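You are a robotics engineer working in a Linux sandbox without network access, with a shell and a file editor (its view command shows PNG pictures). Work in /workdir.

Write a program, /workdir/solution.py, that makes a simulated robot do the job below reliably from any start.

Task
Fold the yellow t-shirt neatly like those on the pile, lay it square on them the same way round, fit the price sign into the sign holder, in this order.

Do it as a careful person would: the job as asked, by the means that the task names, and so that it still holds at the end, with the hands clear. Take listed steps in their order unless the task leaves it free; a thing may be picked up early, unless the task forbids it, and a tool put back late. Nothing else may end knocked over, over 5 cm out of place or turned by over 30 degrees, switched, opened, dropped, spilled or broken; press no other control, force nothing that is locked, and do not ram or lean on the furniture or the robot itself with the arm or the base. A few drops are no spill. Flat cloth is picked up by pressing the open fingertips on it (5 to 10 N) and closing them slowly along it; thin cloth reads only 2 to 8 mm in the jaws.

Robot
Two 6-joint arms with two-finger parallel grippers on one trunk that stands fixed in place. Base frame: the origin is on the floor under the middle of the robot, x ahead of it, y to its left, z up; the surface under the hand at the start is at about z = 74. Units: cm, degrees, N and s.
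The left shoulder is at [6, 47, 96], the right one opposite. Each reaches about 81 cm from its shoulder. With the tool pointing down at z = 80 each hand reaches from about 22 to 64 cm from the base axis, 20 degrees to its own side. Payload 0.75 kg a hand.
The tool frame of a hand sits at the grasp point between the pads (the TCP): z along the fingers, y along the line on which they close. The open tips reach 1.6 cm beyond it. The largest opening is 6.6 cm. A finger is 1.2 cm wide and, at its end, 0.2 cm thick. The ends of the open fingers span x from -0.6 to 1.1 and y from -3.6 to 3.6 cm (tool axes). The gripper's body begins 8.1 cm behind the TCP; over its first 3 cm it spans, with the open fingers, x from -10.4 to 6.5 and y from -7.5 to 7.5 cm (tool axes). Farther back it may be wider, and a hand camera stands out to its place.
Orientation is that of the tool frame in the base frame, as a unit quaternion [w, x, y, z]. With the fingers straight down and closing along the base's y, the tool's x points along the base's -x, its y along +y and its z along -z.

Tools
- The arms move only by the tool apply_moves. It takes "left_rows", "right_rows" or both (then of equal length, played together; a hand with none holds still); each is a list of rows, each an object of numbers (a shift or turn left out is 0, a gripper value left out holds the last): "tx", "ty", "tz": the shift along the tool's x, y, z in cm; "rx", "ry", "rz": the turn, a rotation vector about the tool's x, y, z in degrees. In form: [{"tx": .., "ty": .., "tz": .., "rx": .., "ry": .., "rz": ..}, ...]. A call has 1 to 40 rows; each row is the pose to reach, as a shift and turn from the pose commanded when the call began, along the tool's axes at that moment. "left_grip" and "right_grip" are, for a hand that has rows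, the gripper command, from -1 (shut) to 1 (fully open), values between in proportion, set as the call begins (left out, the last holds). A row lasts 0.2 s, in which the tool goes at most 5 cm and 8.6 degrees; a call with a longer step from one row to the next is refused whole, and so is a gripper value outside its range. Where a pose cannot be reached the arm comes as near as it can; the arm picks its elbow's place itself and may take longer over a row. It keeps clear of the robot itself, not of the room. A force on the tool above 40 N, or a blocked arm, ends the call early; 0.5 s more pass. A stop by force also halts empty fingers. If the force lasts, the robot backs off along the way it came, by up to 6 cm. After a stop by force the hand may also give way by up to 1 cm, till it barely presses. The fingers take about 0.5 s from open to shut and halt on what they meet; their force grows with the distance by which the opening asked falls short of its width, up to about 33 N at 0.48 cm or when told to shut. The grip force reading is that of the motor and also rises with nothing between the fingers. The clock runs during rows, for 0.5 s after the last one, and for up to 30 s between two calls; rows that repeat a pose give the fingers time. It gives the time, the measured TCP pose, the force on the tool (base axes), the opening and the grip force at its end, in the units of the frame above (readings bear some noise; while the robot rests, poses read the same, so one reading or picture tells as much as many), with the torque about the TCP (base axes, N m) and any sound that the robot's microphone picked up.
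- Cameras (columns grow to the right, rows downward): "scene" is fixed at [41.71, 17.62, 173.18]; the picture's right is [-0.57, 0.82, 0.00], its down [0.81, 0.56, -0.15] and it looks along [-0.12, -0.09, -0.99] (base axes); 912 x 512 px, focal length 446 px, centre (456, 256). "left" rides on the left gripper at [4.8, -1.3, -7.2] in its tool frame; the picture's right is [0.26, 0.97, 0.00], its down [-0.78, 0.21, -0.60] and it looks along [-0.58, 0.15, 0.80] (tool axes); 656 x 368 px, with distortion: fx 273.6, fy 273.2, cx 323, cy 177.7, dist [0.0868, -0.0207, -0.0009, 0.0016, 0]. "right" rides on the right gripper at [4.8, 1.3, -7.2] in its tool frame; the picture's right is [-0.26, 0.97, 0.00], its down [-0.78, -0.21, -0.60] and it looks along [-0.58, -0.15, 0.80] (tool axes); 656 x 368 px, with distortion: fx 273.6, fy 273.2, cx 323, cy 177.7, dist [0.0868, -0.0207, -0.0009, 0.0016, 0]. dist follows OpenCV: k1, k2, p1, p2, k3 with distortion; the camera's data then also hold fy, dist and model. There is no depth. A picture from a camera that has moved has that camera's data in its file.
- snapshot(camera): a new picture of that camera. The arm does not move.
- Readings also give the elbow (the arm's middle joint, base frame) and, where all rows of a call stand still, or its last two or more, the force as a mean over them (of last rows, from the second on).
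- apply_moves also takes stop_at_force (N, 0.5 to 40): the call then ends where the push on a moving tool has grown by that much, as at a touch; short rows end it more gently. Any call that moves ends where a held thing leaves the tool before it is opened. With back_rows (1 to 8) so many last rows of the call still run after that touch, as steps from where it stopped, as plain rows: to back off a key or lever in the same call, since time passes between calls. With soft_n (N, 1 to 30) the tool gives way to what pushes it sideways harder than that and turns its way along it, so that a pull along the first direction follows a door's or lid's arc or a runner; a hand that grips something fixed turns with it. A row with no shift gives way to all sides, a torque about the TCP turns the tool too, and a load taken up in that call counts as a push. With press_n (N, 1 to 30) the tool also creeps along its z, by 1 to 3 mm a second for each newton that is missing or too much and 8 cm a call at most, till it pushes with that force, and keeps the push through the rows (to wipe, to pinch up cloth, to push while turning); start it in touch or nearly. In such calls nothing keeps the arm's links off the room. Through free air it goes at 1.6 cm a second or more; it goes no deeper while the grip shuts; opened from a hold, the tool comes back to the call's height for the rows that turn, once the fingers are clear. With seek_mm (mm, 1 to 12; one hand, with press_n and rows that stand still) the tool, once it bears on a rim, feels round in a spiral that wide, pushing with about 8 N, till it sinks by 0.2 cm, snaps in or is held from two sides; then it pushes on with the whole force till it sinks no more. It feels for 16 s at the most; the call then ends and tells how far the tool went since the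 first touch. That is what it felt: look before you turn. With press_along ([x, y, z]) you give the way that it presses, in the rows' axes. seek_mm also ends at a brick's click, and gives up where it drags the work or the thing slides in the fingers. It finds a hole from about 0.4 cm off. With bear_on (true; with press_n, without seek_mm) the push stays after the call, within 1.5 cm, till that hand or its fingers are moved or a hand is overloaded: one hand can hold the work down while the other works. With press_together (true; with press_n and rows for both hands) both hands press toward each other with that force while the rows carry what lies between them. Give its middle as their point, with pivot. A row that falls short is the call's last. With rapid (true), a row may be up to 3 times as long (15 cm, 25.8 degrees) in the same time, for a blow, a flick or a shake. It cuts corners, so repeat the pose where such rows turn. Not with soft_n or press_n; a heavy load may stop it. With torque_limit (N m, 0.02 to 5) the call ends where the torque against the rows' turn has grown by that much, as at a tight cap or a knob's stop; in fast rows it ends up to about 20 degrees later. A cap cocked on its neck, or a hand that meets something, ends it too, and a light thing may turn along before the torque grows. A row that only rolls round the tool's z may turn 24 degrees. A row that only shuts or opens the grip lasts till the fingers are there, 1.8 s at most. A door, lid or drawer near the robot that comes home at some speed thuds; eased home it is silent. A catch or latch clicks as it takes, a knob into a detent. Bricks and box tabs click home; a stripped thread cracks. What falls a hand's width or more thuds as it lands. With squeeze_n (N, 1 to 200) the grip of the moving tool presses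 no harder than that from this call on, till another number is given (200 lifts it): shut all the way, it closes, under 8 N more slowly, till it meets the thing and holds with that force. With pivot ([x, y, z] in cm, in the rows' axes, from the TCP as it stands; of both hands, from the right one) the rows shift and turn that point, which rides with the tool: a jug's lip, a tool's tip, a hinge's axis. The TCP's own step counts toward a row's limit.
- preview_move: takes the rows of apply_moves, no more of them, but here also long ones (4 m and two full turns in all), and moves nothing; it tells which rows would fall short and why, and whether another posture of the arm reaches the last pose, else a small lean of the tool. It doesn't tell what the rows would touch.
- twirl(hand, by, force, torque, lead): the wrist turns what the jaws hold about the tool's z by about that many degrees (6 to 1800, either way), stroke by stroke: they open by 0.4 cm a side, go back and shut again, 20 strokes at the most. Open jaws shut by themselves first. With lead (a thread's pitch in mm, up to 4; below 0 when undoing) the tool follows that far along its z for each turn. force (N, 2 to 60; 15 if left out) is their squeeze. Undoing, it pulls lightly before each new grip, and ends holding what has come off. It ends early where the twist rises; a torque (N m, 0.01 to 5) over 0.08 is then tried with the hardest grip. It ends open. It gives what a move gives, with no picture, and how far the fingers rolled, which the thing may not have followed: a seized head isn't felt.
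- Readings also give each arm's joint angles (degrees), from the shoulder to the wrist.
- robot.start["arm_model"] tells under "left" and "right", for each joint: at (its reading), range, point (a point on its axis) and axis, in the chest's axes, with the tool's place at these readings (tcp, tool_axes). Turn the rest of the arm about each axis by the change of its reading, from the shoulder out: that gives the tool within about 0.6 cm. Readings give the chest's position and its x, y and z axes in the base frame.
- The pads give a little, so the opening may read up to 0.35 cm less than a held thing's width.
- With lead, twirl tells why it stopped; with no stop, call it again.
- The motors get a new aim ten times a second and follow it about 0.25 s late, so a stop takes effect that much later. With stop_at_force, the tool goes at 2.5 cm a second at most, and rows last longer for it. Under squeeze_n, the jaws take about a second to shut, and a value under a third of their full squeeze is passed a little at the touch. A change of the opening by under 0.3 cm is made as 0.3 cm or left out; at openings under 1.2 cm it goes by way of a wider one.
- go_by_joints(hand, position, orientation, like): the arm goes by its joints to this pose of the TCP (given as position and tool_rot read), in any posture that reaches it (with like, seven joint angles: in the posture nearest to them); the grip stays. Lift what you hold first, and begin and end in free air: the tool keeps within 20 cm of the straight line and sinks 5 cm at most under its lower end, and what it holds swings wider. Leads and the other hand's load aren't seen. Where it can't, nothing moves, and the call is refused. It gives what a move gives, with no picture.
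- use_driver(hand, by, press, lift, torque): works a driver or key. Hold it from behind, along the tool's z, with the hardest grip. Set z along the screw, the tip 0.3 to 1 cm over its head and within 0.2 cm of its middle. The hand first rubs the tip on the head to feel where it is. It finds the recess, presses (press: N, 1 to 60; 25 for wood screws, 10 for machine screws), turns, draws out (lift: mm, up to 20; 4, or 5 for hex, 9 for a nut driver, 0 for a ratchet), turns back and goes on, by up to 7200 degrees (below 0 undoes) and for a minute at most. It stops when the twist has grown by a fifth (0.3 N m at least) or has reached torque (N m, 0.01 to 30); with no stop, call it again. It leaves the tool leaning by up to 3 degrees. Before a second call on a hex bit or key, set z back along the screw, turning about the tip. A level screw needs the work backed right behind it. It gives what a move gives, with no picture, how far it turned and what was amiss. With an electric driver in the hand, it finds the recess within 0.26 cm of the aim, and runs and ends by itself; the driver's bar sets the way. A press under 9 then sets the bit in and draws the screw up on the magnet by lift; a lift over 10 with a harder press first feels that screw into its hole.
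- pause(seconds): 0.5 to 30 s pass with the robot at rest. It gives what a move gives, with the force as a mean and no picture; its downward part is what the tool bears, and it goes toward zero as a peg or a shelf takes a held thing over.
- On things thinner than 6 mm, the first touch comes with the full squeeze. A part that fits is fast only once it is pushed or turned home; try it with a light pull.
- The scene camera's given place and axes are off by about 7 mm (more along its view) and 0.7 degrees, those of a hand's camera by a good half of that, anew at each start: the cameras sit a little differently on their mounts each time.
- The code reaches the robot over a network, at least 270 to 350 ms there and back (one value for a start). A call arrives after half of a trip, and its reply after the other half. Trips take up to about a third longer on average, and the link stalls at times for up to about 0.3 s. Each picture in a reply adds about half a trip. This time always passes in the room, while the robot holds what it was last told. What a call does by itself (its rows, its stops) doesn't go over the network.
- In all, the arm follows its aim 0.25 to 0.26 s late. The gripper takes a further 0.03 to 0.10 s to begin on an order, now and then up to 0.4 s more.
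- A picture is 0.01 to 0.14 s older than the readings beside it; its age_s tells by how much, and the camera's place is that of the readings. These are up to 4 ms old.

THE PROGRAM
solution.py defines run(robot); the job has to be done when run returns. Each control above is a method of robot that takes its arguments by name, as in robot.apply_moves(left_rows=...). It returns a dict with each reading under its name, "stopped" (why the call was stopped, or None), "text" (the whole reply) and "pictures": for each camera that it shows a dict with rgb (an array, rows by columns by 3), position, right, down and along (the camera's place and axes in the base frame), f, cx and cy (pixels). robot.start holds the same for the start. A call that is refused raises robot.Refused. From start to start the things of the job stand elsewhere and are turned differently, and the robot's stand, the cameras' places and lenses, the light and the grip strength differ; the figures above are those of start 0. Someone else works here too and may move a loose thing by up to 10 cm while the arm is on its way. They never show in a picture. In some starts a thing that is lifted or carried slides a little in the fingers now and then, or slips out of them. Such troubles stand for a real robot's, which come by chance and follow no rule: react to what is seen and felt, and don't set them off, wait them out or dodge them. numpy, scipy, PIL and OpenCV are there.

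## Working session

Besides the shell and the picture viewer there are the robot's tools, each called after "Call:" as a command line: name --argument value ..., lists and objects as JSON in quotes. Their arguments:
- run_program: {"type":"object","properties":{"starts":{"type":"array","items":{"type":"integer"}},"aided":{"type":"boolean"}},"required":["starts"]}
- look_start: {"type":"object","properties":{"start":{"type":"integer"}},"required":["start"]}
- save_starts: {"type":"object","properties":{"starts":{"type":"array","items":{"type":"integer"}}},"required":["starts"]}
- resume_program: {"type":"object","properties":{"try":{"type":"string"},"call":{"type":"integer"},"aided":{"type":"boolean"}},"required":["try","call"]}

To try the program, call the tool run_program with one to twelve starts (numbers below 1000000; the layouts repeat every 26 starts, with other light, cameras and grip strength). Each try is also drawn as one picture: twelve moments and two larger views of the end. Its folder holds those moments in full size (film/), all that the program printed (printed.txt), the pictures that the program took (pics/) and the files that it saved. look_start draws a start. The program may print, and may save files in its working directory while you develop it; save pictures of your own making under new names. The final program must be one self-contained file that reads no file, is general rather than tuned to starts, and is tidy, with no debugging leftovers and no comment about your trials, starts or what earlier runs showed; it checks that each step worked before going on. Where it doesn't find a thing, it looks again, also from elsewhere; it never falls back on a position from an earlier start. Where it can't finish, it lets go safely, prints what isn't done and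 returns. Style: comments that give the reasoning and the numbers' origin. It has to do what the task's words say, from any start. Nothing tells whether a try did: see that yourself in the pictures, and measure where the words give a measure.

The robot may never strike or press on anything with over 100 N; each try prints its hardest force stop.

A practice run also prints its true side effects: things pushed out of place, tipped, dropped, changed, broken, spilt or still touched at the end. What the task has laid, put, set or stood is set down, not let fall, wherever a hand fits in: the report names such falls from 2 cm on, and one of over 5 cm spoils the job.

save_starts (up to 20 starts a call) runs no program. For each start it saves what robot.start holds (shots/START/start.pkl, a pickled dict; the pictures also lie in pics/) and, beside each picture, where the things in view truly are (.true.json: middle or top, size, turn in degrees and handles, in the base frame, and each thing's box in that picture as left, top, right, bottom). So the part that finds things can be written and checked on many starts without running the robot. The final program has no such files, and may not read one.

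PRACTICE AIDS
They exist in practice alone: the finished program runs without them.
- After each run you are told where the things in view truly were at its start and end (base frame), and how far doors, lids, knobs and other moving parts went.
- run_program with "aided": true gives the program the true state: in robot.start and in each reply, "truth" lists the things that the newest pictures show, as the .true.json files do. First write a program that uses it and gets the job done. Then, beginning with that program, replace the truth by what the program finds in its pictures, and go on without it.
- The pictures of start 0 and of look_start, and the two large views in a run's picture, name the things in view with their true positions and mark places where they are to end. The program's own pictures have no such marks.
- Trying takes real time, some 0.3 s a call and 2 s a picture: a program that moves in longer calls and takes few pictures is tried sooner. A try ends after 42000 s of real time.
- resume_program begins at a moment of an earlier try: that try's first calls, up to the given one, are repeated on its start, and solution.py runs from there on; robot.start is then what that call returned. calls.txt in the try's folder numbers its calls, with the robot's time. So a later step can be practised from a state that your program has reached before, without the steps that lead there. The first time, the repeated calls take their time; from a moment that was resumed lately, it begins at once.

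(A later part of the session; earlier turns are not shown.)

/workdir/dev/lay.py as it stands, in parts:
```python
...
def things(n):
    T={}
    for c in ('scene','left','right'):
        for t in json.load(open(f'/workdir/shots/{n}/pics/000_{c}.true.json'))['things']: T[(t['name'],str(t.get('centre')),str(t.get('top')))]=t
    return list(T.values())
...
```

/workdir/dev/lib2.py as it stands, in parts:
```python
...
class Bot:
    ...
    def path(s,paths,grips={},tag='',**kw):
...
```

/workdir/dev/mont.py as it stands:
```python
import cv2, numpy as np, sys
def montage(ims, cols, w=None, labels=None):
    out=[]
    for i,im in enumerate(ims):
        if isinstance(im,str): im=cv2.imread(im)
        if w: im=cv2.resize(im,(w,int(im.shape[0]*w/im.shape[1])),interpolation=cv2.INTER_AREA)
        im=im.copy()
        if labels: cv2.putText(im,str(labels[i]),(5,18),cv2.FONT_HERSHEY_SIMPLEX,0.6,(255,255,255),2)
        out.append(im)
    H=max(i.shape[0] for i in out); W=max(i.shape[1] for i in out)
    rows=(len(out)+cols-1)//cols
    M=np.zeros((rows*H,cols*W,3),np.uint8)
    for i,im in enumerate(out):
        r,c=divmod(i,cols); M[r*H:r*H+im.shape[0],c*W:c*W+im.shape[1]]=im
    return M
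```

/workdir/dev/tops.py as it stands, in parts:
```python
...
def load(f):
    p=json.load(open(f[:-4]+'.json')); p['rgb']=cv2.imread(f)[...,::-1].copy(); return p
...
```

```bash
cd /workdir; cat dev/e8.py; ls dev runs | head -120; cat dev/tops.py; cat dev/geo.py; cat dev/lay.py
```

```text
def spread(b,hx,hy):
    t=b.shirt(); o=np.array(t['own_corners']); c=np.array(t['centre'])
    T=A(hx+2,min(hy+21,13.)); a=ang(o[2]-c)
    p=v3(c,77); _,R=held('left',p)
    b.move({'right':[(A(26,-22,105),aim(50,15))],'left':[(p+UP*14,leaned('left',p+UP*14,R))]})
    b.go('left',(p,R),tag='in'); b.jaws({'left':1.4})
    q=v3(T-11.4*hdir(-100)[:2],77.5); RT=Rot.from_euler('z',-100-a,degrees=True)*aim(bearing('left',p),0)
    b.go('left',(q,RT),tag='slide'); b.jaws({'left':4.3})
    t=b.park(['left'],14); o=np.array(t['own_corners']); c=np.array(t['centre'])
    pr=o[2][:2]-unit((o[2]-c)[:2])*0.8; d=unit((o[3]-c)[:2]); pl=o[3][:2]+d*0.5
    b.move({'right':[held('right',v3(pr,92))],'left':[held('left',v3(pl,92))]})
    b.pinch({'right':(pr,bearing('right',pr)+90),'left':(pl,ang(d)+90)})
    hd={'left':None,'right':None}; yc=min(hy+34,28.5-(hx-33.5)*.4); S=22.5
    b.move({'right':[held('right',A(42,8,z),lo=15) for z in (84,90,96)],'left':[held('left',A(44,22,110),lo=20),held('left',A(43,19,125),lo=50),held('left',A(42,16,139),lo=84)]},hold=2,tag='hang')
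    x0=hx-6
    b.move({'right':[held('right',A(44,2,108),lo=15),held('right',A(x0+2,yc-S,116),lo=15)],'left':[held('left',A(44,36,132),lo=66),held('left',A(x0+2,yc+S,115),lo=20)]},hold=3,tag='level')
    P=[(x0,109),(x0,107.5),(x0+6,104),(x0+22,88),(x0+22,85),(x0+14,77.5)]
    b.carry({'right':[A(x,yc-S,max(z+.5,80)) for x,z in P],'left':[A(x,yc+S,z) for x,z in P]},hd,lo={'right':15},step=3,tag='layfwd')
    b.jaws({h:4 for h in SH})
    return b.park()
def strip(b,t,hx,hy,var):
    o=np.array(t['own_corners']); o[:,2]=0; l=unit(o[0]-o[1]); u=A(l[1],-l[0],0); n=v3(t['neck'],0)
    ls=unit(o[3]-o[2]); us=A(ls[1],-ls[0],0)
    pr=(o[0]+o[1])/2-l*9.0+u*1.5; pl=n-ls*9.0-us*2.0
    b.move({'right':[held('right',v3(pr,90))],'left':[held('left',v3(pl,90))]})
    hd=b.pinch({'right':(pr,ang(l)),'left':(pl,ang(ls))},3.5)
    U=40; u=hdir(U); l=hdir(U+90); hd={'right':None,'left':hd['left']+U-ang(us)}
    H3=A(hx-7,min(27.5-(hx-33.5)*.3,hy+33),0); H2=H3-18.5*l+u*1.5
    def at(s,z,d): return H2+l*s+UP*z,H2+l*s+UP*z+u*d
    def go(P,**kw): b.carry({'right':[p[0] for p in P],'left':[p[1] for p in P]},hd,lo={'right':15},**kw)
    go([(v3(pr,88),v3(pr+unit(pl-pr)*28,88)),at(4,112,34)],hold=2,tag='lift')
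    for d in (36,37,38,38+var*1.0):
        go([at(4,112,d)],tag='span'); L=b.last
        b.log('    span',d,np.round((b.pose('left')[0]-b.pose('right')[0])@u,2),np.round(np.array(L['left_ft_force'])@u,1),np.round(np.array(L['right_ft_force'])@u,1))
    b.snap(); b.shirt()
    go([at(3,108.5,d),at(8,105,d),at(19.5,93.5,d)],step=2.5,tag='lay1'); b.snap(); b.shirt()
    go([at(2,78.5,d),at(0,77,d)],step=2.5,tag='lay2')
    b.jaws({'left':3}); b.park(['left'])
    return H2,u,l,hd
def tow(b,H2,u,l,hx,hy):
    p=H2+l*16.5
    b.go('left',held('left',v3(p,90))); hd=b.pinch({'left':(p,ang(u))},3.5); hd['right']=None
    u2=hdir(10); l2=hdir(100); Q2=A(max(41,hx+1),min(14,hy+21),0); E=Q2-u2*17.5; h0=hd['left']; W={'left':[],'right':[]}
    for f in (.25,.5,.75,1):
        a=ang(u)+(10-ang(u))*f; q=H2+(E-H2)*f+UP*(80 if f<1 else 78)
        W['right'].append(held('right',q,lo=15)); W['left'].append(held('left',q+hdir(a+90)*16.5,h0+a-ang(u)))
    b.move(W,step=2.5,tag='tow'); b.jaws({h:3 for h in SH})
    return b.park(),Q2
def place(b,t,Q2,pile):
    n=v3(t['neck'],0); o=np.array(t['own_corners']); m=v3((o[0]+o[1])/2,0); u=unit(n-m); l=A(-u[1],u[0],0); Q=n-u*20.5; S=7.2
    b.move({'right':[held('right',v3(Q-l*S,90))],'left':[held('left',v3(Q+l*S,90))]})
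    hd=b.pinch({'right':(Q-l*S,ang(u)),'left':(Q+l*S,ang(u))},3.5)
    a=pile['yaw']+90; pu=hdir(a); pl=hdir(a+90); N=v3(pile['centre'],0)-pu*11.45; hd={'right':None,'left':hd['left']+a-ang(u)}
    far=24.
    while max(np.linalg.norm((N+pu*far+pl*S*s-SH[h])[:2]) for h,s in (('left',1),('right',-1)))>77.3: far-=.5
    b.log('far',far)
    def go(P,**kw): b.carry({'right':[c-k*S+UP*z for c,k,z in P],'left':[c+k*S+UP*z for c,k,z in P]},hd,lo={'right':15},**kw)
    go([(Q+u*3,l,90),(Q+u*5,l,104)],step=3,tag='up'); b.snap(); b.shirt()
    go([(N+pu*far,pl,104)],step=3,hold=4,tag='over'); b.snap(); b.shirt()
    go([(N+pu*far,pl,101.5),(N+pu*(far-4),pl,99),(N+pu*3,pl,83),(N+pu*1,pl,81)],step=2.5,tag='lay')
    b.jaws({h:3 for h in SH}); b.park()
def main(b):
    hx,hy=b.thing('sign holder')[0]['top'][:2]; var=int(b.thing('yellow t-shirt')[0]['centre'][0]*10)%2
    pile=max(b.thing('folded yellow t-shirt'),key=lambda t:t['centre'][2]); b.log('var',var)
    t=spread(b,hx,hy); H2,u,l,hd=strip(b,t,hx,hy,var); t,Q2=tow(b,H2,u,l,hx,hy); place(b,t,Q2,pile)
dev:
chain.py
e1.py
e2.py
e3.py
e4.py
e5.py
e6.py
e7.py
e8.py
geo.py
lay.py
lib0.py
lib1.py
lib2.py
mock.py
mont.py
show.py
tops.py

runs:
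002_start1
004_start19
005_start19
005_start2
005_start8
006_start11
006_start15
006_start19
006_start2
006_start22
006_start8
007_start11
007_start19
007_start2
007_start22
007_start8
008_start19
008_start2
008_start22
008_start8
009_start19
010_start19
011_start1
011_start11
011_start16
011_start19
011_start2
011_start22
011_start6
011_start8
012_start1
012_start11
012_start16
012_start19
012_start2
012_start22
012_start6
012_start8
"""tops.py runprefix "[idx]" scale [x0 x1 y0 y1] [cols]: rectified scene pictures of runs -> view/a.jpg (one column per run)"""
import sys,glob,json,re; sys.path.insert(0,'/workdir/dev')
from mont import *; from geo import *
def load(f):
    p=json.load(open(f[:-4]+'.json')); p['rgb']=cv2.imread(f)[...,::-1].copy(); return p
if __name__=='__main__':
    sel=eval(sys.argv[2]); s=float(sys.argv[3]); x0,x1,y0,y1=map(float,sys.argv[4:8]) if len(sys.argv)>7 else (18,72,-8,62)
    L=[]
    for r in sorted(glob.glob(f'/workdir/runs/{sys.argv[1]}*')):
        fs=sorted(glob.glob(r+'/pics/*_scene.png'))
        for i in sel:
            if -len(fs)<=i<len(fs): L.append((grid(top(load(fs[i]),75,x0,x1,y0,y1,s),x1,y1,s)[...,::-1],r.split('_')[-1][5:]+':%d'%i))
            else: L.append((np.zeros((4,4,3),np.uint8),''))
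    n=int(sys.argv[8]) if len(sys.argv)>8 else max(1,int(1750/((y1-y0)*s))//len(sel))*len(sel)
    cv2.imwrite('/workdir/view/a.jpg',montage([a for a,_ in L],min(n,len(L)),None,[b for _,b in L]))
import numpy as np, cv2
def project(p,P):
    P=np.asarray(P,float); d=P-np.asarray(p['position'])
    z=d@np.asarray(p['along']); x=d@np.asarray(p['right'])/z; y=d@np.asarray(p['down'])/z
    if 'dist' in p:
        k1,k2,p1,p2,k3=p['dist']; r2=np.minimum(x*x+y*y,3.0); g=1+k1*r2+k2*r2*r2+k3*r2**3
        x,y=x*g+2*p1*x*y+p2*(r2+2*x*x), y*g+p1*(r2+2*y*y)+2*p2*x*y
    u=p['f']*x+p['cx']; v=p.get('fy',p['f'])*y+p['cy']
    return np.stack([np.where(z>0,u,-1e4),np.where(z>0,v,-1e4)],-1)
def top(p,z=74,x0=15,x1=105,y0=-40,y1=85,s=6):
    X,Y=np.meshgrid(x1-np.arange(int((x1-x0)*s))/s,y1-np.arange(int((y1-y0)*s))/s,indexing='ij')
    uv=project(p,np.stack([X,Y,np.full_like(X,z)],-1)).astype(np.float32)
    return cv2.remap(p['rgb'],uv[...,0],uv[...,1],cv2.INTER_CUBIC)
def grid(im,x1=105,y1=85,s=6,step=10):
    im=im.copy(); H,W=im.shape[:2]
    for x in range(-100,200,step):
        r=int((x1-x)*s)
        if 0<=r<H: cv2.line(im,(0,r),(12,r),(255,255,255),1); cv2.putText(im,str(x),(14,r+4),0,0.4,(255,255,255),1)
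        for y in range(-100,200,step):
            c=int((y1-y)*s)
            if 0<=r<H and 0<=c<W: cv2.circle(im,(c,r),1,(255,255,255),-1)
    for y in range(-100,200,step):
        c=int((y1-y)*s)
        if 0<=c<W: cv2.putText(im,str(y),(c-8,H-5),0,0.4,(255,255,255),1)
    return im
import json,numpy as np
def things(n):
    T={}
    for c in ('scene','left','right'):
        for t in json.load(open(f'/workdir/shots/{n}/pics/000_{c}.true.json'))['things']: T[(t['name'],str(t.get('centre')),str(t.get('top')))]=t
    return list(T.values())
if __name__=='__main__':
  for n in range(26):
    T=things(n); g=lambda s:[t for t in T if t['name']==s]
    if not g('folded yellow t-shirt'): print(n,'no pile in view',g('sign holder')[:1]); continue
    p=max(g('folded yellow t-shirt'),key=lambda t:t['centre'][2]); h=g('sign holder'); s=g('price sign'); y=g('yellow t-shirt')[0]
    a=np.radians(p['yaw']+90); u=np.array([np.cos(a),np.sin(a)]); l=np.array([-u[1],u[0]]); c=np.array(p['centre'][:2])
    d=lambda q,sh:np.linalg.norm(q-[6,sh])
    C=lambda i,j:c+u*11.45*i+l*9.45*j
    o=np.array(y['own_corners']); 
    print(n,'H',h[0]['top'][:2] if h else None,'S',s[0]['centre'][:2] if s else None,'P',c,round(p['yaw']+90),'heap',y['centre'][:2],round(np.degrees(np.arctan2(*(o[2]-o[3])[1::-1]))),
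      'L:nl%.0f fl%.0f c%.0f R:nr%.0f fr%.0f c%.0f'%(d(C(-1,1),47),d(C(1,1),47),d(c,47),d(C(-1,-1),-47),d(C(1,-1),-47),d(c,-47)),'leftedge %.0f'%max(C(1,1)[1],C(-1,1)[1]))
  print(things(0))
```

```bash
cd /workdir; python3 dev/lay.py; python3 dev/tops.py 012_start19 "[1,2,3,4,5,6,7,8,-1]" 6 20 85 -25 60 3
```

```text
0 H [33.5, 1.0] S [32.0, -7.2] P [50.3  3.6] 4 heap [47.8, 38.2] -53 L:nl47 fl64 c62 R:nr52 fr70 c67 leftedge 14
1 H [38.5, -4.0] S [40.5, -13.0] P [57.2 -1.8] 14 heap [54.6, 22.5] -84 L:nl57 fl70 c71 R:nr54 fr75 c68 leftedge 10
2 H [33.5, -19.0] S [37.7, -30.6] P [ 55.6 -19.7] 2 heap [53.9, 14.6] -52 L:nl69 fl83 c83 R:nr42 fr64 c57 leftedge -10
3 H [38.5, -14.0] S [35.1, -24.3] P [ 55.4 -16.3] 18 heap [61.9, 24.0] -74 L:nl68 fl77 c80 R:nr45 fr68 c58 leftedge -4
4 H [38.5, 6.0] S [39.5, -7.9] P [66.2 11.5] 4 heap [59.2, 42.2] -54 L:nl55 fl75 c70 R:nr69 fr88 c84 leftedge 22
5 H [38.5, 1.0] S [45.0, -11.0] P [58.   4.3] 1 heap [53.8, 39.2] -36 L:nl52 fl71 c67 R:nr58 fr76 c73 leftedge 14
6 H [38.5, -4.0] S [36.8, -11.0] P [57.5  2.2] 0 heap [59.9, 24.5] -67 L:nl53 fl72 c68 R:nr56 fr74 c71 leftedge 12
7 H [38.5, -14.0] S [34.3, -19.8] P [ 59.7 -13. ] -18 heap [61.1, 19.9] -53 L:nl66 fl87 c81 R:nr49 fr65 c64 leftedge -0
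8 H [33.5, -14.0] S [31.2, -22.5] P [ 50.3 -16.3] 16 heap [55.2, 25.8] -54 L:nl65 fl73 c77 R:nr40 fr63 c54 leftedge -4
9 H [38.5, -4.0] S [34.7, -17.1] P [59.9 -8. ] 8 heap [61.3, 32.9] -59 L:nl63 fl78 c77 R:nr52 fr74 c67 leftedge 3
10 H [38.5, -4.0] S [38.0, -10.9] P [55.5 -2.1] 22 heap [62.5, 32.0] -52 L:nl57 fl67 c70 R:nr53 fr75 c67 leftedge 11
11 H [38.5, -4.0] S [38.1, -16.8] P [57.9 -4. ] 2 heap [52.9, 33.4] -48 L:nl58 fl75 c73 R:nr53 fr72 c67 leftedge 6
12 no pile in view [{'name': 'sign holder', 'top': [33.5, -9.0, 74.6], 'size': [5.3, 1.5], 'yaw': -90.0}]
13 H [38.5, -4.0] S [45.5, -14.4] P [59.1  3.4] -26 heap [61.2, 29.7] -72 L:nl56 fl79 c69 R:nr61 fr70 c73 leftedge 17
14 H [38.5, -4.0] S [39.0, -18.4] P [59.  -2.6] -9 heap [52.5, 30.1] -82 L:nl58 fl78 c73 R:nr55 fr71 c69 leftedge 9
15 no pile in view [{'name': 'sign holder', 'top': [38.5, 1.0, 74.6], 'size': [5.3, 1.5], 'yaw': -90.0}]
16 H [33.5, 1.0] S [32.4, -7.5] P [56.  -2.8] -1 heap [57.1, 33.7] -43 L:nl56 fl74 c71 R:nr52 fr70 c67 leftedge 7
17 H [43.5, -4.0] S [47.5, -8.2] P [65.8 -3.8] -5 heap [64.7, 35.2] -36 L:nl64 fl84 c78 R:nr59 fr78 c74 leftedge 7
18 H [43.5, 1.0] S [50.3, -12.3] P [65.9  6.9] -19 heap [56.0, 39.6] -58 L:nl59 fl82 c72 R:nr67 fr79 c81 leftedge 20
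19 H [38.5, -14.0] S [34.6, -15.6] P [ 57.4 -16. ] 7 heap [60.5, 17.1] -63 L:nl67 fl81 c81 R:nr46 fr68 c60 leftedge -5
20 H [33.5, -9.0] S [40.7, -16.9] P [64.8 -2.3] 17 heap [58.6, 23.7] -76 L:nl63 fl76 c77 R:nr60 fr82 c74 leftedge 10
21 H [38.5, -4.0] S [38.9, -13.5] P [57.  -1.8] -12 heap [55.0, 35.1] -57 L:nl56 fl77 c71 R:nr54 fr69 c68 leftedge 10
22 H [38.5, -4.0] S [34.7, -16.5] P [60.7 -5.4] -7 heap [62.4, 34.2] -81 L:nl61 fl81 c76 R:nr54 fr72 c69 leftedge 5
23 no pile in view [{'name': 'sign holder', 'top': [43.5, -9.0, 74.6], 'size': [5.3, 1.5], 'yaw': -90.0}]
24 H [33.5, 1.0] S [44.4, -10.8] P [55.8  6. ] 2 heap [50.4, 37.1] -69 L:nl50 fl68 c65 R:nr58 fr76 c73 leftedge 16
25 no pile in view [{'name': 'sign holder', 'top': [43.5, -4.0, 74.6], 'size': [5.3, 1.5], 'yaw': -90.0}]
[{'name': 'yellow t-shirt', 'centre': [47.8, 38.2, 77.2], 'corners': [[54.5, 27.4, 74.6], [53.1, 44.3, 79.8], [39.2, 46.8, 74.4], [39.1, 34.4, 75.3]], 'top_z': 84.4, 'own_corners': [[39.8, 35.8, 74.2], [46.5, 38.4, 74.2], [53.7, 28.5, 74.1], [41.3, 44.9, 74.1]], 'lies_open': 0.19, 'neck': [55.8, 36.6, 74.5], 'box': [592, 18, 679, 113]}, {'name': 'price sign', 'centre': [32.0, -7.2, 76.5], 'size': [5.0, 1.2, 5.0], 'yaw': -63.0, 'tilt': 0, 'foot_top_z': [74.0, 79.0], 'box': [282, 33, 321, 79]}, {'name': 'sign holder', 'top': [33.5, 1.0, 74.6], 'size': [5.3, 1.5], 'yaw': -90.0}, {'name': 'folded yellow t-shirt', 'centre': [50.3, 3.6, 77.1], 'size': [18.9, 22.9, 2.1], 'yaw': -86.0, 'tilt': 0, 'foot_top_z': [76.1, 78.2], 'box': [331, 77, 463, 213]}, {'name': 'folded yellow t-shirt', 'centre': [50.3, 4.1, 75.0], 'size': [18.9, 22.9, 2.1], 'yaw': -89.0, 'tilt': 0, 'foot_top_z': [73.8, 76.2], 'box': [337, 67, 465, 110]}, {'name': 'lacquer tin', 'centre': [41.0, -26.0, 77.1], 'size': [6.2, 6.2, 6.2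], 'yaw': 0.0, 'tilt': 0, 'foot_top_z': [74.0, 80.2], 'box': [174, 120, 231, 169]}]
```

View /workdir/view/a.jpg

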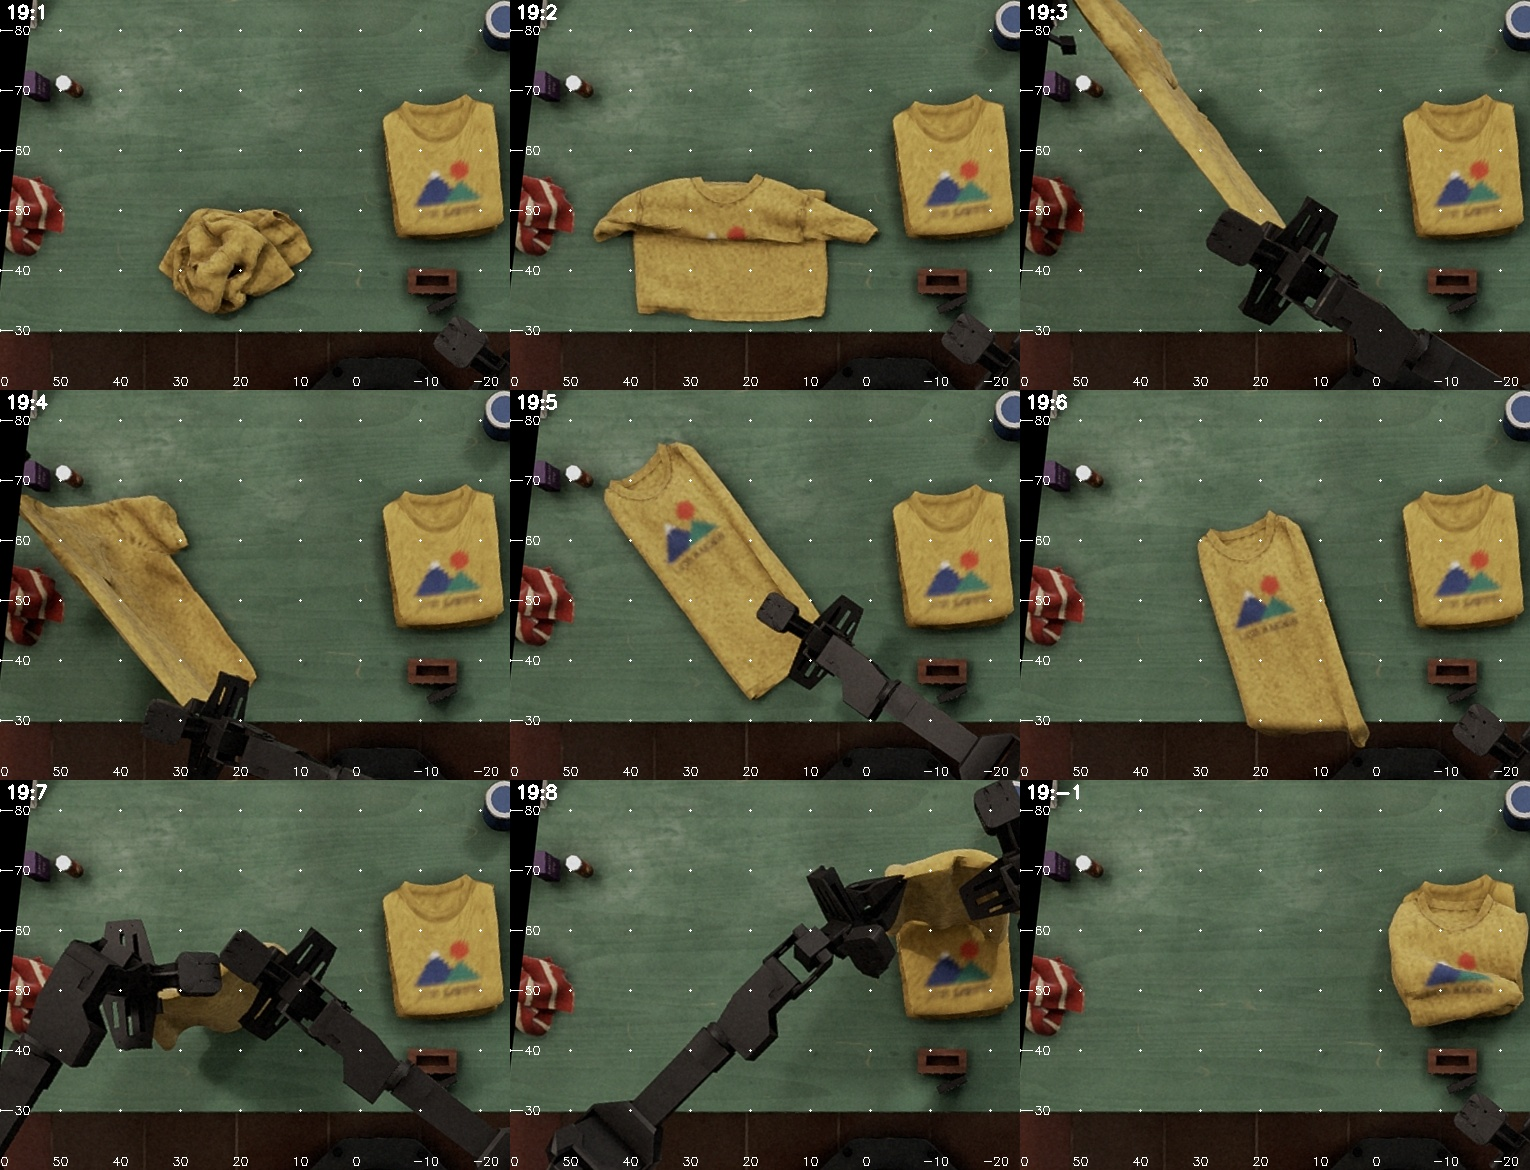

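View /workdir/start0/pics/000_scene.png

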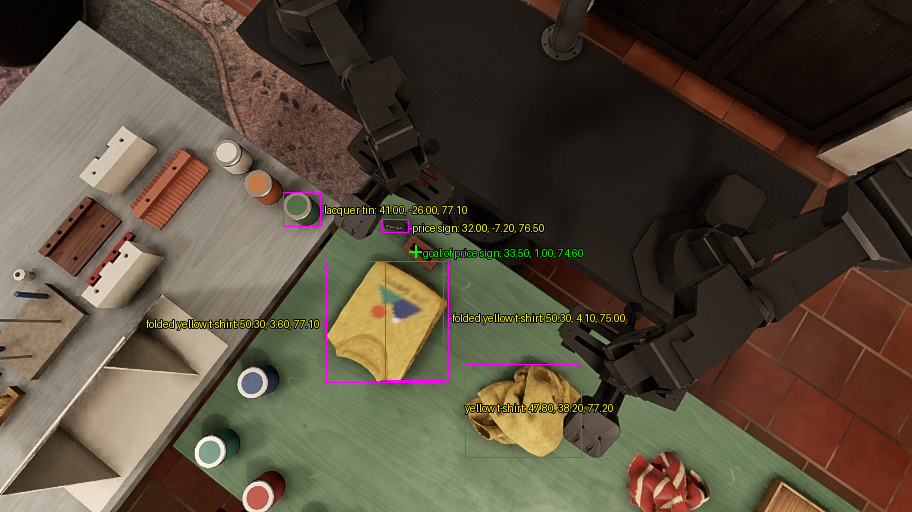

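```bash
cd /workdir; ls runs/012_start19 runs/012_start19/film runs/012_start19/pics; cat runs/012_start19/calls.txt | cut -c1-150; tail -22 runs/012_start19/log.txt | cut -c1-260
```

```text
runs/012_start19:
calls.txt
film
film.png
log.txt
pics
printed.txt
solution.py

runs/012_start19/film:
00_0s.png
01_13s.png
02_26s.png
03_40s.png
04_51s.png
05_63s.png
06_79s.png
07_86s.png
08_96s.png
09_109s.png
10_127s.png
11_128s.png

runs/012_start19/pics:
000_left.json
000_left.png
000_right.json
000_right.png
000_scene.json
000_scene.png
009_scene.json
009_scene.png
023_scene.json
023_scene.png
036_scene.json
036_scene.png
038_scene.json
038_scene.png
043_scene.json
043_scene.png
053_scene.json
053_scene.png
061_scene.json
061_scene.png
063_scene.json
063_scene.png
068_scene.json
068_scene.png
1 2.1 s apply_moves
2 3.6 s apply_moves
3 6.3 s apply_moves
4 8.3 s apply_moves
5 9.6 s apply_moves
6 13.3 s apply_moves
7 13.6 s snapshot
8 16.5 s apply_moves
9 19.1 s apply_moves
10 20.3 s apply_moves
11 26.2 s apply_moves
12 30.8 s apply_moves
13 34.5 s apply_moves
14 39.5 s apply_moves
15 41.0 s apply_moves
16 43.9 s apply_moves
17 44.4 s snapshot
18 48.1 s apply_moves
19 50.6 s apply_moves
20 51.6 s apply_moves
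21 57.6 s apply_moves
22 61.6 s apply_moves
23 62.7 s apply_moves
24 63.9 s apply_moves
25 65.0 s apply_moves
26 66.2 s apply_moves
27 66.8 s snapshot
28 70.2 s apply_moves
29 70.7 s snapshot
30 74.0 s apply_moves
31 75.3 s apply_moves
32 79.4 s apply_moves
33 79.7 s snapshot
34 82.8 s apply_moves
35 84.6 s apply_moves
36 85.7 s apply_moves
37 87.0 s apply_moves
38 90.3 s apply_moves
39 91.8 s apply_moves
40 95.9 s apply_moves
41 96.3 s snapshot
42 99.5 s apply_moves
43 102.0 s apply_moves
44 103.0 s apply_moves
45 109.0 s apply_moves
46 112.1 s apply_moves
47 112.5 s snapshot
48 116.8 s apply_moves
49 117.2 s snapshot
50 121.1 s apply_moves
51 122.4 s apply_moves
52 127.1 s apply_moves
53 127.5 s snapshot
   SHIRT [[37.8, 12.9, 74.2], [42.1, 6.5, 74.1], [63.0, 32.3, 75.1], [66.8, 28.7, 74.4]] neck [71.9, 36.0, 74.2] open 0.51 top 76.6
[34  t=82.8 w=620] l [33.8 18.8 90.5] e[-0.2  0.3  0.5] Fz-0.7 o3.02 g0.0 q[ 0 63  0] 
[35 over t=84.6 w=629] l [34.2 18.1 78.7] e[ 0.3 -0.4  1.1] Fz1.2 o3.51 g0.0 q[ 0 44 -4] 
[36 down t=85.7 w=635] l [34.  18.3 76.1] e[ 0.3 -0.5  1. ] Fz1.3 o3.51 g0.0 q[ 0 40 -4] 
[37 shut t=87.0 w=641] l [33.9 18.3 76. ] e[ 0.3 -0.5  0.9] Fz1.8 o0.0 g17.0 q[ 0 40 -4] 
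[38 tow t=90.3 w=660] l [21.  20.1 78.1] e[ 0.1 -0.1  0.1] Fz-0.3 o0.0 g17.2 q[  0  34 -20] | r [25.5  3.4 76.9] e[ 1.7 -0.6 -1.1] Fz-1.2 o0.17 g22.3 q[ 0 40  2] 
[39 jaws t=91.8 w=670] l [21.1 20.1 78.1] e[ 0.2 -0.1  0.1] Fz-0.6 o2.84 g0.1 q[  0  33 -20] | r [25.5  3.4 76.9] e[ 1.8 -0.6 -1.1] Fz-0.6 o2.96 g0.0 q[ 0 40  2] 
[40 park t=95.9 w=682] l [ 21.9  61.6 104.4] e[-0.1 -0.4 -0.6] Fz-1.4 o2.99 g0.1 q[  4  81 -17] | r [ 26.2 -21.6 104.7] e[ 0.2  0.4 -0.3] Fz1.4 o2.96 g0.0 q[ 0 70  1] 
   SHIRT [[29.8, 11.5, 66.2], [29.9, 3.1, 68.2], [52.5, 20.4, 75.1], [54.8, 15.7, 74.4]] neck [62.2, 20.9, 74.2] open 0.45 top 76.6
[42  t=99.5 w=685] r [46.   6.1 90.4] e[-0.1 -0.2  0.3] Fz-0.8 o2.96 g0.0 q[ 0 65  0] | l [40.2 19.7 90.2] e[-0.3  0.1  0.2] Fz0.0 o2.99 g0.0 q[ 0 66  0] 
[43 over t=102.0 w=687] r [45.9  5.3 77.8] e[-0.2  0.1  0.3] Fz2.3 o3.48 g0.0 q[ 46  45 -77] | l [40.7 19.3 78.4] e[ 0.2 -0.3  0.8] Fz1.1 o3.51 g0.0 q[  0  49 -28] 
[44 down t=103.0 w=695] r [46.4  5.8 76.7] e[0.1 0.6 1.7] Fz8.8 o3.51 g0.6 q[ 48  44 -78] | l [40.6 19.4 76. ] e[ 0.3 -0.5  1. ] Fz3.5 o3.51 g0.0 q[  0  45 -29] 
[45 shut t=109.0 w=748] r [46.6  5.9 76.7] e[0.2 0.7 1.7] Fz7.0 o0.23 g21.6 q[ 48  44 -79] | l [40.6 19.4 76. ] e[ 0.3 -0.5  0.9] Fz7.8 o0.75 g4.7 q[  0  45 -29] 
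far 14.5
[46 up t=112.1 w=772] r [ 50.7   8.6 101. ] e[ 0.   0.3 -3. ] Fz-2.6 o0.23 g21.7 q[ 0 48  0] | l [ 45.   21.4 103.1] e[-0.2 -0.1 -0.9] Fz-2.1 o0.7 g3.6 q[  0  94 -50] 
   SHIRT [[44.5, 25.0, 81.0], [50.7, 12.2, 77.3], [48.8, 16.4, 85.5], [46.2, 17.6, 86.5]] neck [49.5, 20.1, 81.1] open 0.12 top 103.2
[48 over t=116.8 w=802] r [ 61.1 -22.6 104.2] e[-0.2  0.2  0.2] Fz-3.7 o0.23 g21.7 q[ 1 81  0] | l [ 59.6  -8.1 103.9] e[ 0.1  0.3 -0.1] Fz-1.2 o0.64 g1.9 q[  1  17 -38] 
   SHIRT [[61.7, -9.1, 80.9], [60.3, -23.7, 80.0], [63.2, -17.6, 87.0], [62.0, -15.5, 87.2]] neck [64.6, -15.0, 82.4] open 0.1 top 103.2
[50 lay t=121.1 w=834] r [ 48.  -24.5  80.5] e[ 0.  -0.  -0.5] Fz1.9 o0.23 g22.3 q[ 1 35 -1] | l [ 46.5 -10.4  82. ] e[ 0.3 -0.2  1. ] Fz1.7 o0.41 g21.9 q[  0  42 -28] 
[51 jaws t=122.4 w=847] l [ 46.3 -10.3  81.5] e[ 0.1 -0.1  0.5] Fz1.5 o3.02 g0.1 q[  0  43 -28] | r [ 47.8 -24.4  80.4] e[-0.1  0.  -0.5] Fz0.5 o3.02 g0.0 q[ 1 35  0] 
[52 park t=127.1 w=863] l [ 21.8  61.6 104.4] e[-0.2 -0.4 -0.6] Fz-1.7 o3.02 g0.1 q[  4  80 -17] | r [ 26.3 -21.9 104.6] e[ 0.3  0.1 -0.4] Fz0.4 o3.02 g0.0 q[ 0 70  2] 
   SHIRT [[61.6, -7.9, 78.4], [59.9, -22.9, 78.3], [58.6, -16.6, 79.7], [57.3, -14.3, 79.3]] neck [64.1, -14.4, 78.3] open 0.27 top 83.3
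```

```bash
cd /workdir; cat dev/mont.py; python3 - <<'E'
import cv2,numpy as np
L=[]
for s in (19,22,2):
    for f in sorted(__import__('glob').glob(f'runs/012_start{s}/film/*'))[-4:-1]:
        im=cv2.imread(f); L.append(im)
print(L[0].shape)
L=[cv2.resize(i,(600,int(600*i.shape[0]/i.shape[1]))) for i in L]
cv2.imwrite('view/b.jpg',np.vstack([np.hstack(L[i:i+3]) for i in (0,3,6)]))
E
python3 dev/tops.py "012_start2" "[-1]" 14 38 80 -35 12 2
```

```text
import cv2, numpy as np, sys
def montage(ims, cols, w=None, labels=None):
    out=[]
    for i,im in enumerate(ims):
        if isinstance(im,str): im=cv2.imread(im)
        if w: im=cv2.resize(im,(w,int(im.shape[0]*w/im.shape[1])),interpolation=cv2.INTER_AREA)
        im=im.copy()
        if labels: cv2.putText(im,str(labels[i]),(5,18),cv2.FONT_HERSHEY_SIMPLEX,0.6,(255,255,255),2)
        out.append(im)
    H=max(i.shape[0] for i in out); W=max(i.shape[1] for i in out)
    rows=(len(out)+cols-1)//cols
    M=np.zeros((rows*H,cols*W,3),np.uint8)
    for i,im in enumerate(out):
        r,c=divmod(i,cols); M[r*H:r*H+im.shape[0],c*W:c*W+im.shape[1]]=im
    return M
(400, 640, 3)
```

View /workdir/view/b.jpg

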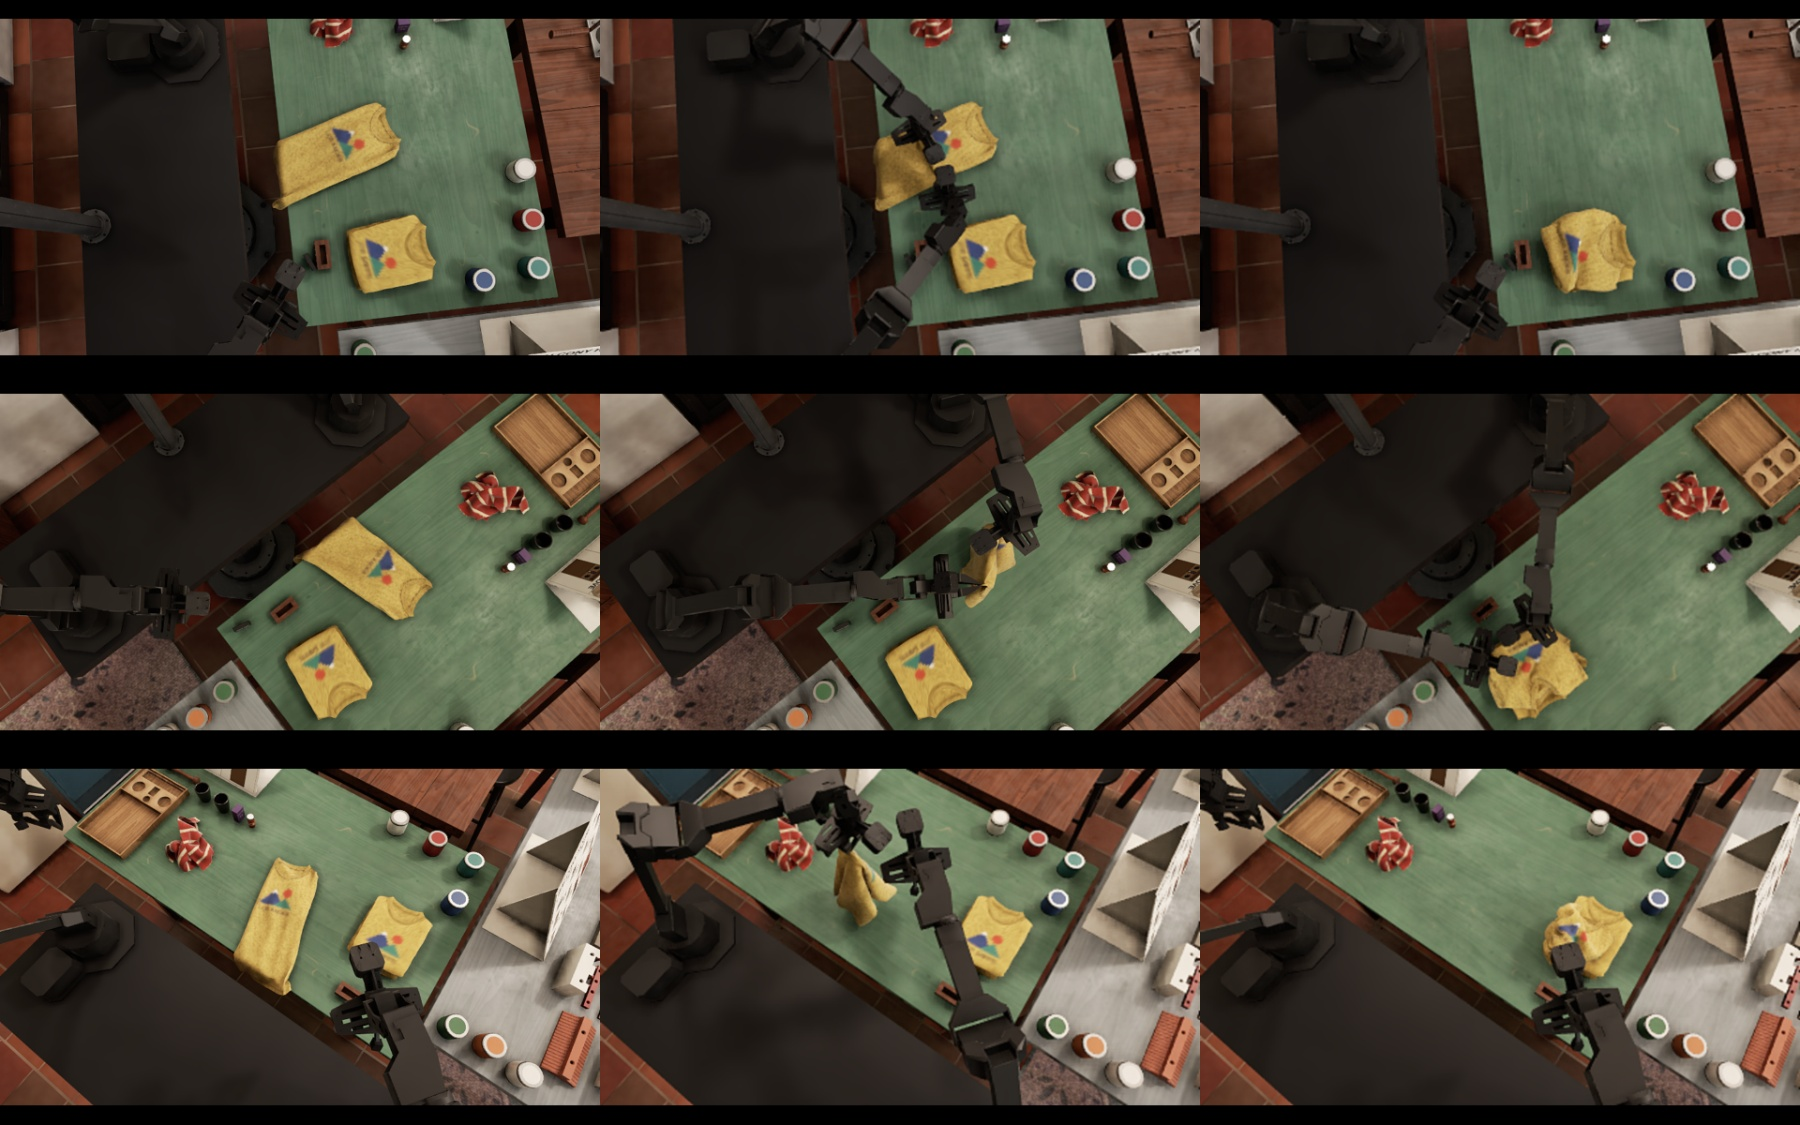

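View /workdir/view/a.jpg

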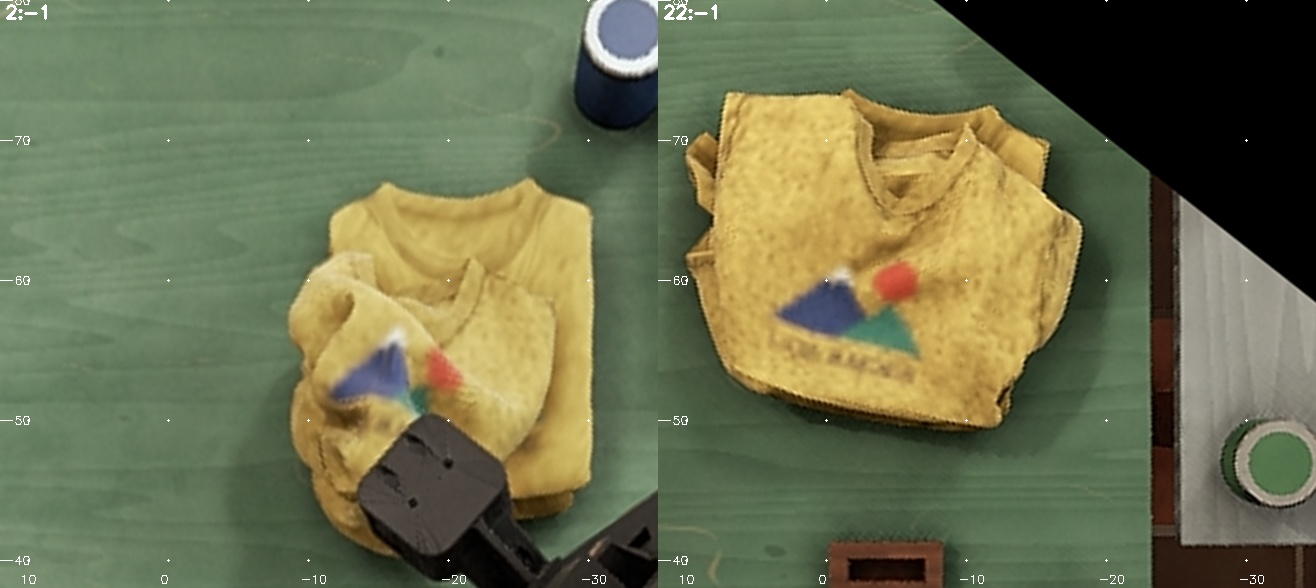

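```bash
cd /workdir; cat > /tmp/r.py <<'E'
import sys; sys.path.insert(0,'dev')
from lay import *
for n in range(26):
    T=things(n); g=lambda s:[t for t in T if t['name']==s]
    if not g('folded yellow t-shirt'): continue
    p=max(g('folded yellow t-shirt'),key=lambda t:t['centre'][2])
    a=np.radians(p['yaw']+90); u=np.array([np.cos(a),np.sin(a)]); l=np.array([-u[1],u[0]]); N=np.array(p['centre'][:2])-u*11.45
    def far(s,sh,R):
        d=N+l*s-[6,sh]; b=d@u; return -b+np.sqrt(max(0,b*b-d@d+R*R))
    print(n,np.round(N), round(p['yaw']+90),'R76: L@l %.0f R@r %.0f | L@r %.0f R@l %.0f | L@0 %.0f R@0 %.0f | R79: L %.0f R %.0f'%(far(7,47,76),far(-7,-47,76),far(-7,47,76),far(7,-47,76),far(0,47,76),far(0,-47,76),far(7,47,79),far(-7,-47,79)), 'holder',g('sign holder')[0]['top'][:2] if g('sign holder') else None)
E
python3 /tmp/r.py; grep -h "folded" runs/*_start15/printed.txt | head -3; python3 - <<'E'
import pickle
s=pickle.load(open('/workdir/shots/0/start.pkl','rb'))
for j in s['arm_model']['left']['joints'] if 'joints' in s['arm_model']['left'] else s['arm_model']['left']: print(j)
print(s['arm_model']['left'])
E
```

```text
0 [39.  3.] 4 R76: L@l 35 R@r 28 | L@r 24 R@l 17 | L@0 30 R@0 23 | R79: L 39 R 32 holder [33.5, 1.0]
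1 [46. -5.] 14 R76: L@l 28 R@r 23 | L@r 10 R@l 16 | L@0 21 R@0 20 | R79: L 32 R 26 holder [38.5, -4.0]
2 [ 44. -20.] 2 R76: L@l 9 R@r 35 | L@r -26 R@l 30 | L@0 -3 R@0 33 | R79: L 14 R 38 holder [33.5, -19.0]
3 [ 45. -20.] 18 R76: L@l 17 R@r 31 | L@r -16 R@l 28 | L@0 -7 R@0 30 | R79: L 23 R 34 holder [38.5, -14.0]
4 [55. 11.] 4 R76: L@l 23 R@r 7 | L@r 14 R@l -8 | L@0 19 R@0 1 | R79: L 26 R 11 holder [38.5, 6.0]
5 [47.  4.] 1 R76: L@l 27 R@r 21 | L@r 17 R@l 8 | L@0 22 R@0 15 | R79: L 30 R 25 holder [38.5, 1.0]
6 [46.  2.] 0 R76: L@l 26 R@r 23 | L@r 16 R@l 11 | L@0 21 R@0 18 | R79: L 29 R 27 holder [38.5, -4.0]
7 [49. -9.] -18 R76: L@l 10 R@r 34 | L@r 1 R@l 22 | L@0 6 R@0 29 | R79: L 13 R 38 holder [38.5, -14.0]
8 [ 39. -19.] 16 R76: L@l 24 R@r 36 | L@r -14 R@l 32 | L@0 7 R@0 34 | R79: L 30 R 39 holder [33.5, -14.0]
9 [ 49. -10.] 8 R76: L@l 18 R@r 25 | L@r -2 R@l 18 | L@0 10 R@0 22 | R79: L 22 R 28 holder [38.5, -4.0]
10 [45. -6.] 22 R76: L@l 34 R@r 23 | L@r 11 R@l 19 | L@0 25 R@0 21 | R79: L 39 R 26 holder [38.5, -4.0]
11 [46. -4.] 2 R76: L@l 22 R@r 26 | L@r 8 R@l 17 | L@0 16 R@0 22 | R79: L 26 R 29 holder [38.5, -4.0]
13 [49.  8.] -26 R76: L@l 20 R@r 30 | L@r 17 R@l -6 | L@0 19 R@0 19 | R79: L 23 R 35 holder [38.5, -4.0]
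14 [48. -1.] -9 R76: L@l 19 R@r 27 | L@r 11 R@l 14 | L@0 16 R@0 21 | R79: L 23 R 31 holder [38.5, -4.0]
16 [45. -3.] -1 R76: L@l 24 R@r 28 | L@r 12 R@l 18 | L@0 19 R@0 23 | R79: L 28 R 31 holder [33.5, 1.0]
17 [54. -3.] -5 R76: L@l 13 R@r 19 | L@r 3 R@l 8 | L@0 8 R@0 14 | R79: L 16 R 23 holder [43.5, -4.0]
18 [55. 11.] -19 R76: L@l 17 R@r 14 | L@r 13 R@l -28 | L@0 15 R@0 1 | R79: L 20 R 19 holder [43.5, 1.0]
19 [ 46. -17.] 7 R76: L@l 12 R@r 31 | L@r -26 R@l 26 | L@0 0 R@0 29 | R79: L 17 R 34 holder [38.5, -14.0]
20 [54. -6.] 17 R76: L@l 20 R@r 16 | L@r -4 R@l 11 | L@0 10 R@0 14 | R79: L 24 R 19 holder [33.5, -9.0]
21 [46.  1.] -12 R76: L@l 21 R@r 30 | L@r 13 R@l 15 | L@0 18 R@0 24 | R79: L 24 R 34 holder [38.5, -4.0]
22 [49. -4.] -7 R76: L@l 16 R@r 26 | L@r 6 R@l 15 | L@0 12 R@0 21 | R79: L 20 R 30 holder [38.5, -4.0]
24 [44.  6.] 2 R76: L@l 30 R@r 22 | L@r 21 R@l 9 | L@0 26 R@0 16 | R79: L 34 R 25 holder [33.5, 1.0]
at
range
point
axis
slides
tcp
tool_axes
{'at': [24.42, -9.8, 0.0, 91.67, -0.06, 98.62, 24.3], 'range': [[-175.0, 175.0], [-104.0, 70.0], [0.0, 0.0], [2.0, 178.0], [-175.0, 175.0], [-105.0, 126.0], [-175.0, 175.0]], 'point': [[6.0, 47.0, -4.8], [6.0, 47.0, 0.0], [6.0, 47.0, 0.0], [6.69, 46.69, 30.58], [24.72, 38.5, 33.4], [33.73, 34.41, 34.82], [33.66, 34.46, 24.35]], 'axis': [[0.0, 0.0, -1.0], [0.4134, 0.9106, 0.0], [0.0, 0.0, 0.0], [0.4134, 0.9106, 0.0], [-0.9014, 0.4092, -0.1414], [0.4132, 0.9106, 0.0011], [0.0073, -0.0045, 1.0]], 'slides': [False, False, False, False, False, False, False], 'tcp': [33.6, 34.5, 14.85], 'tool_axes': [[-1.0, 0.001, 0.0065], [0.0011, 1.0, 0.0045], [-0.0065, 0.0045, -1.0]]}
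```

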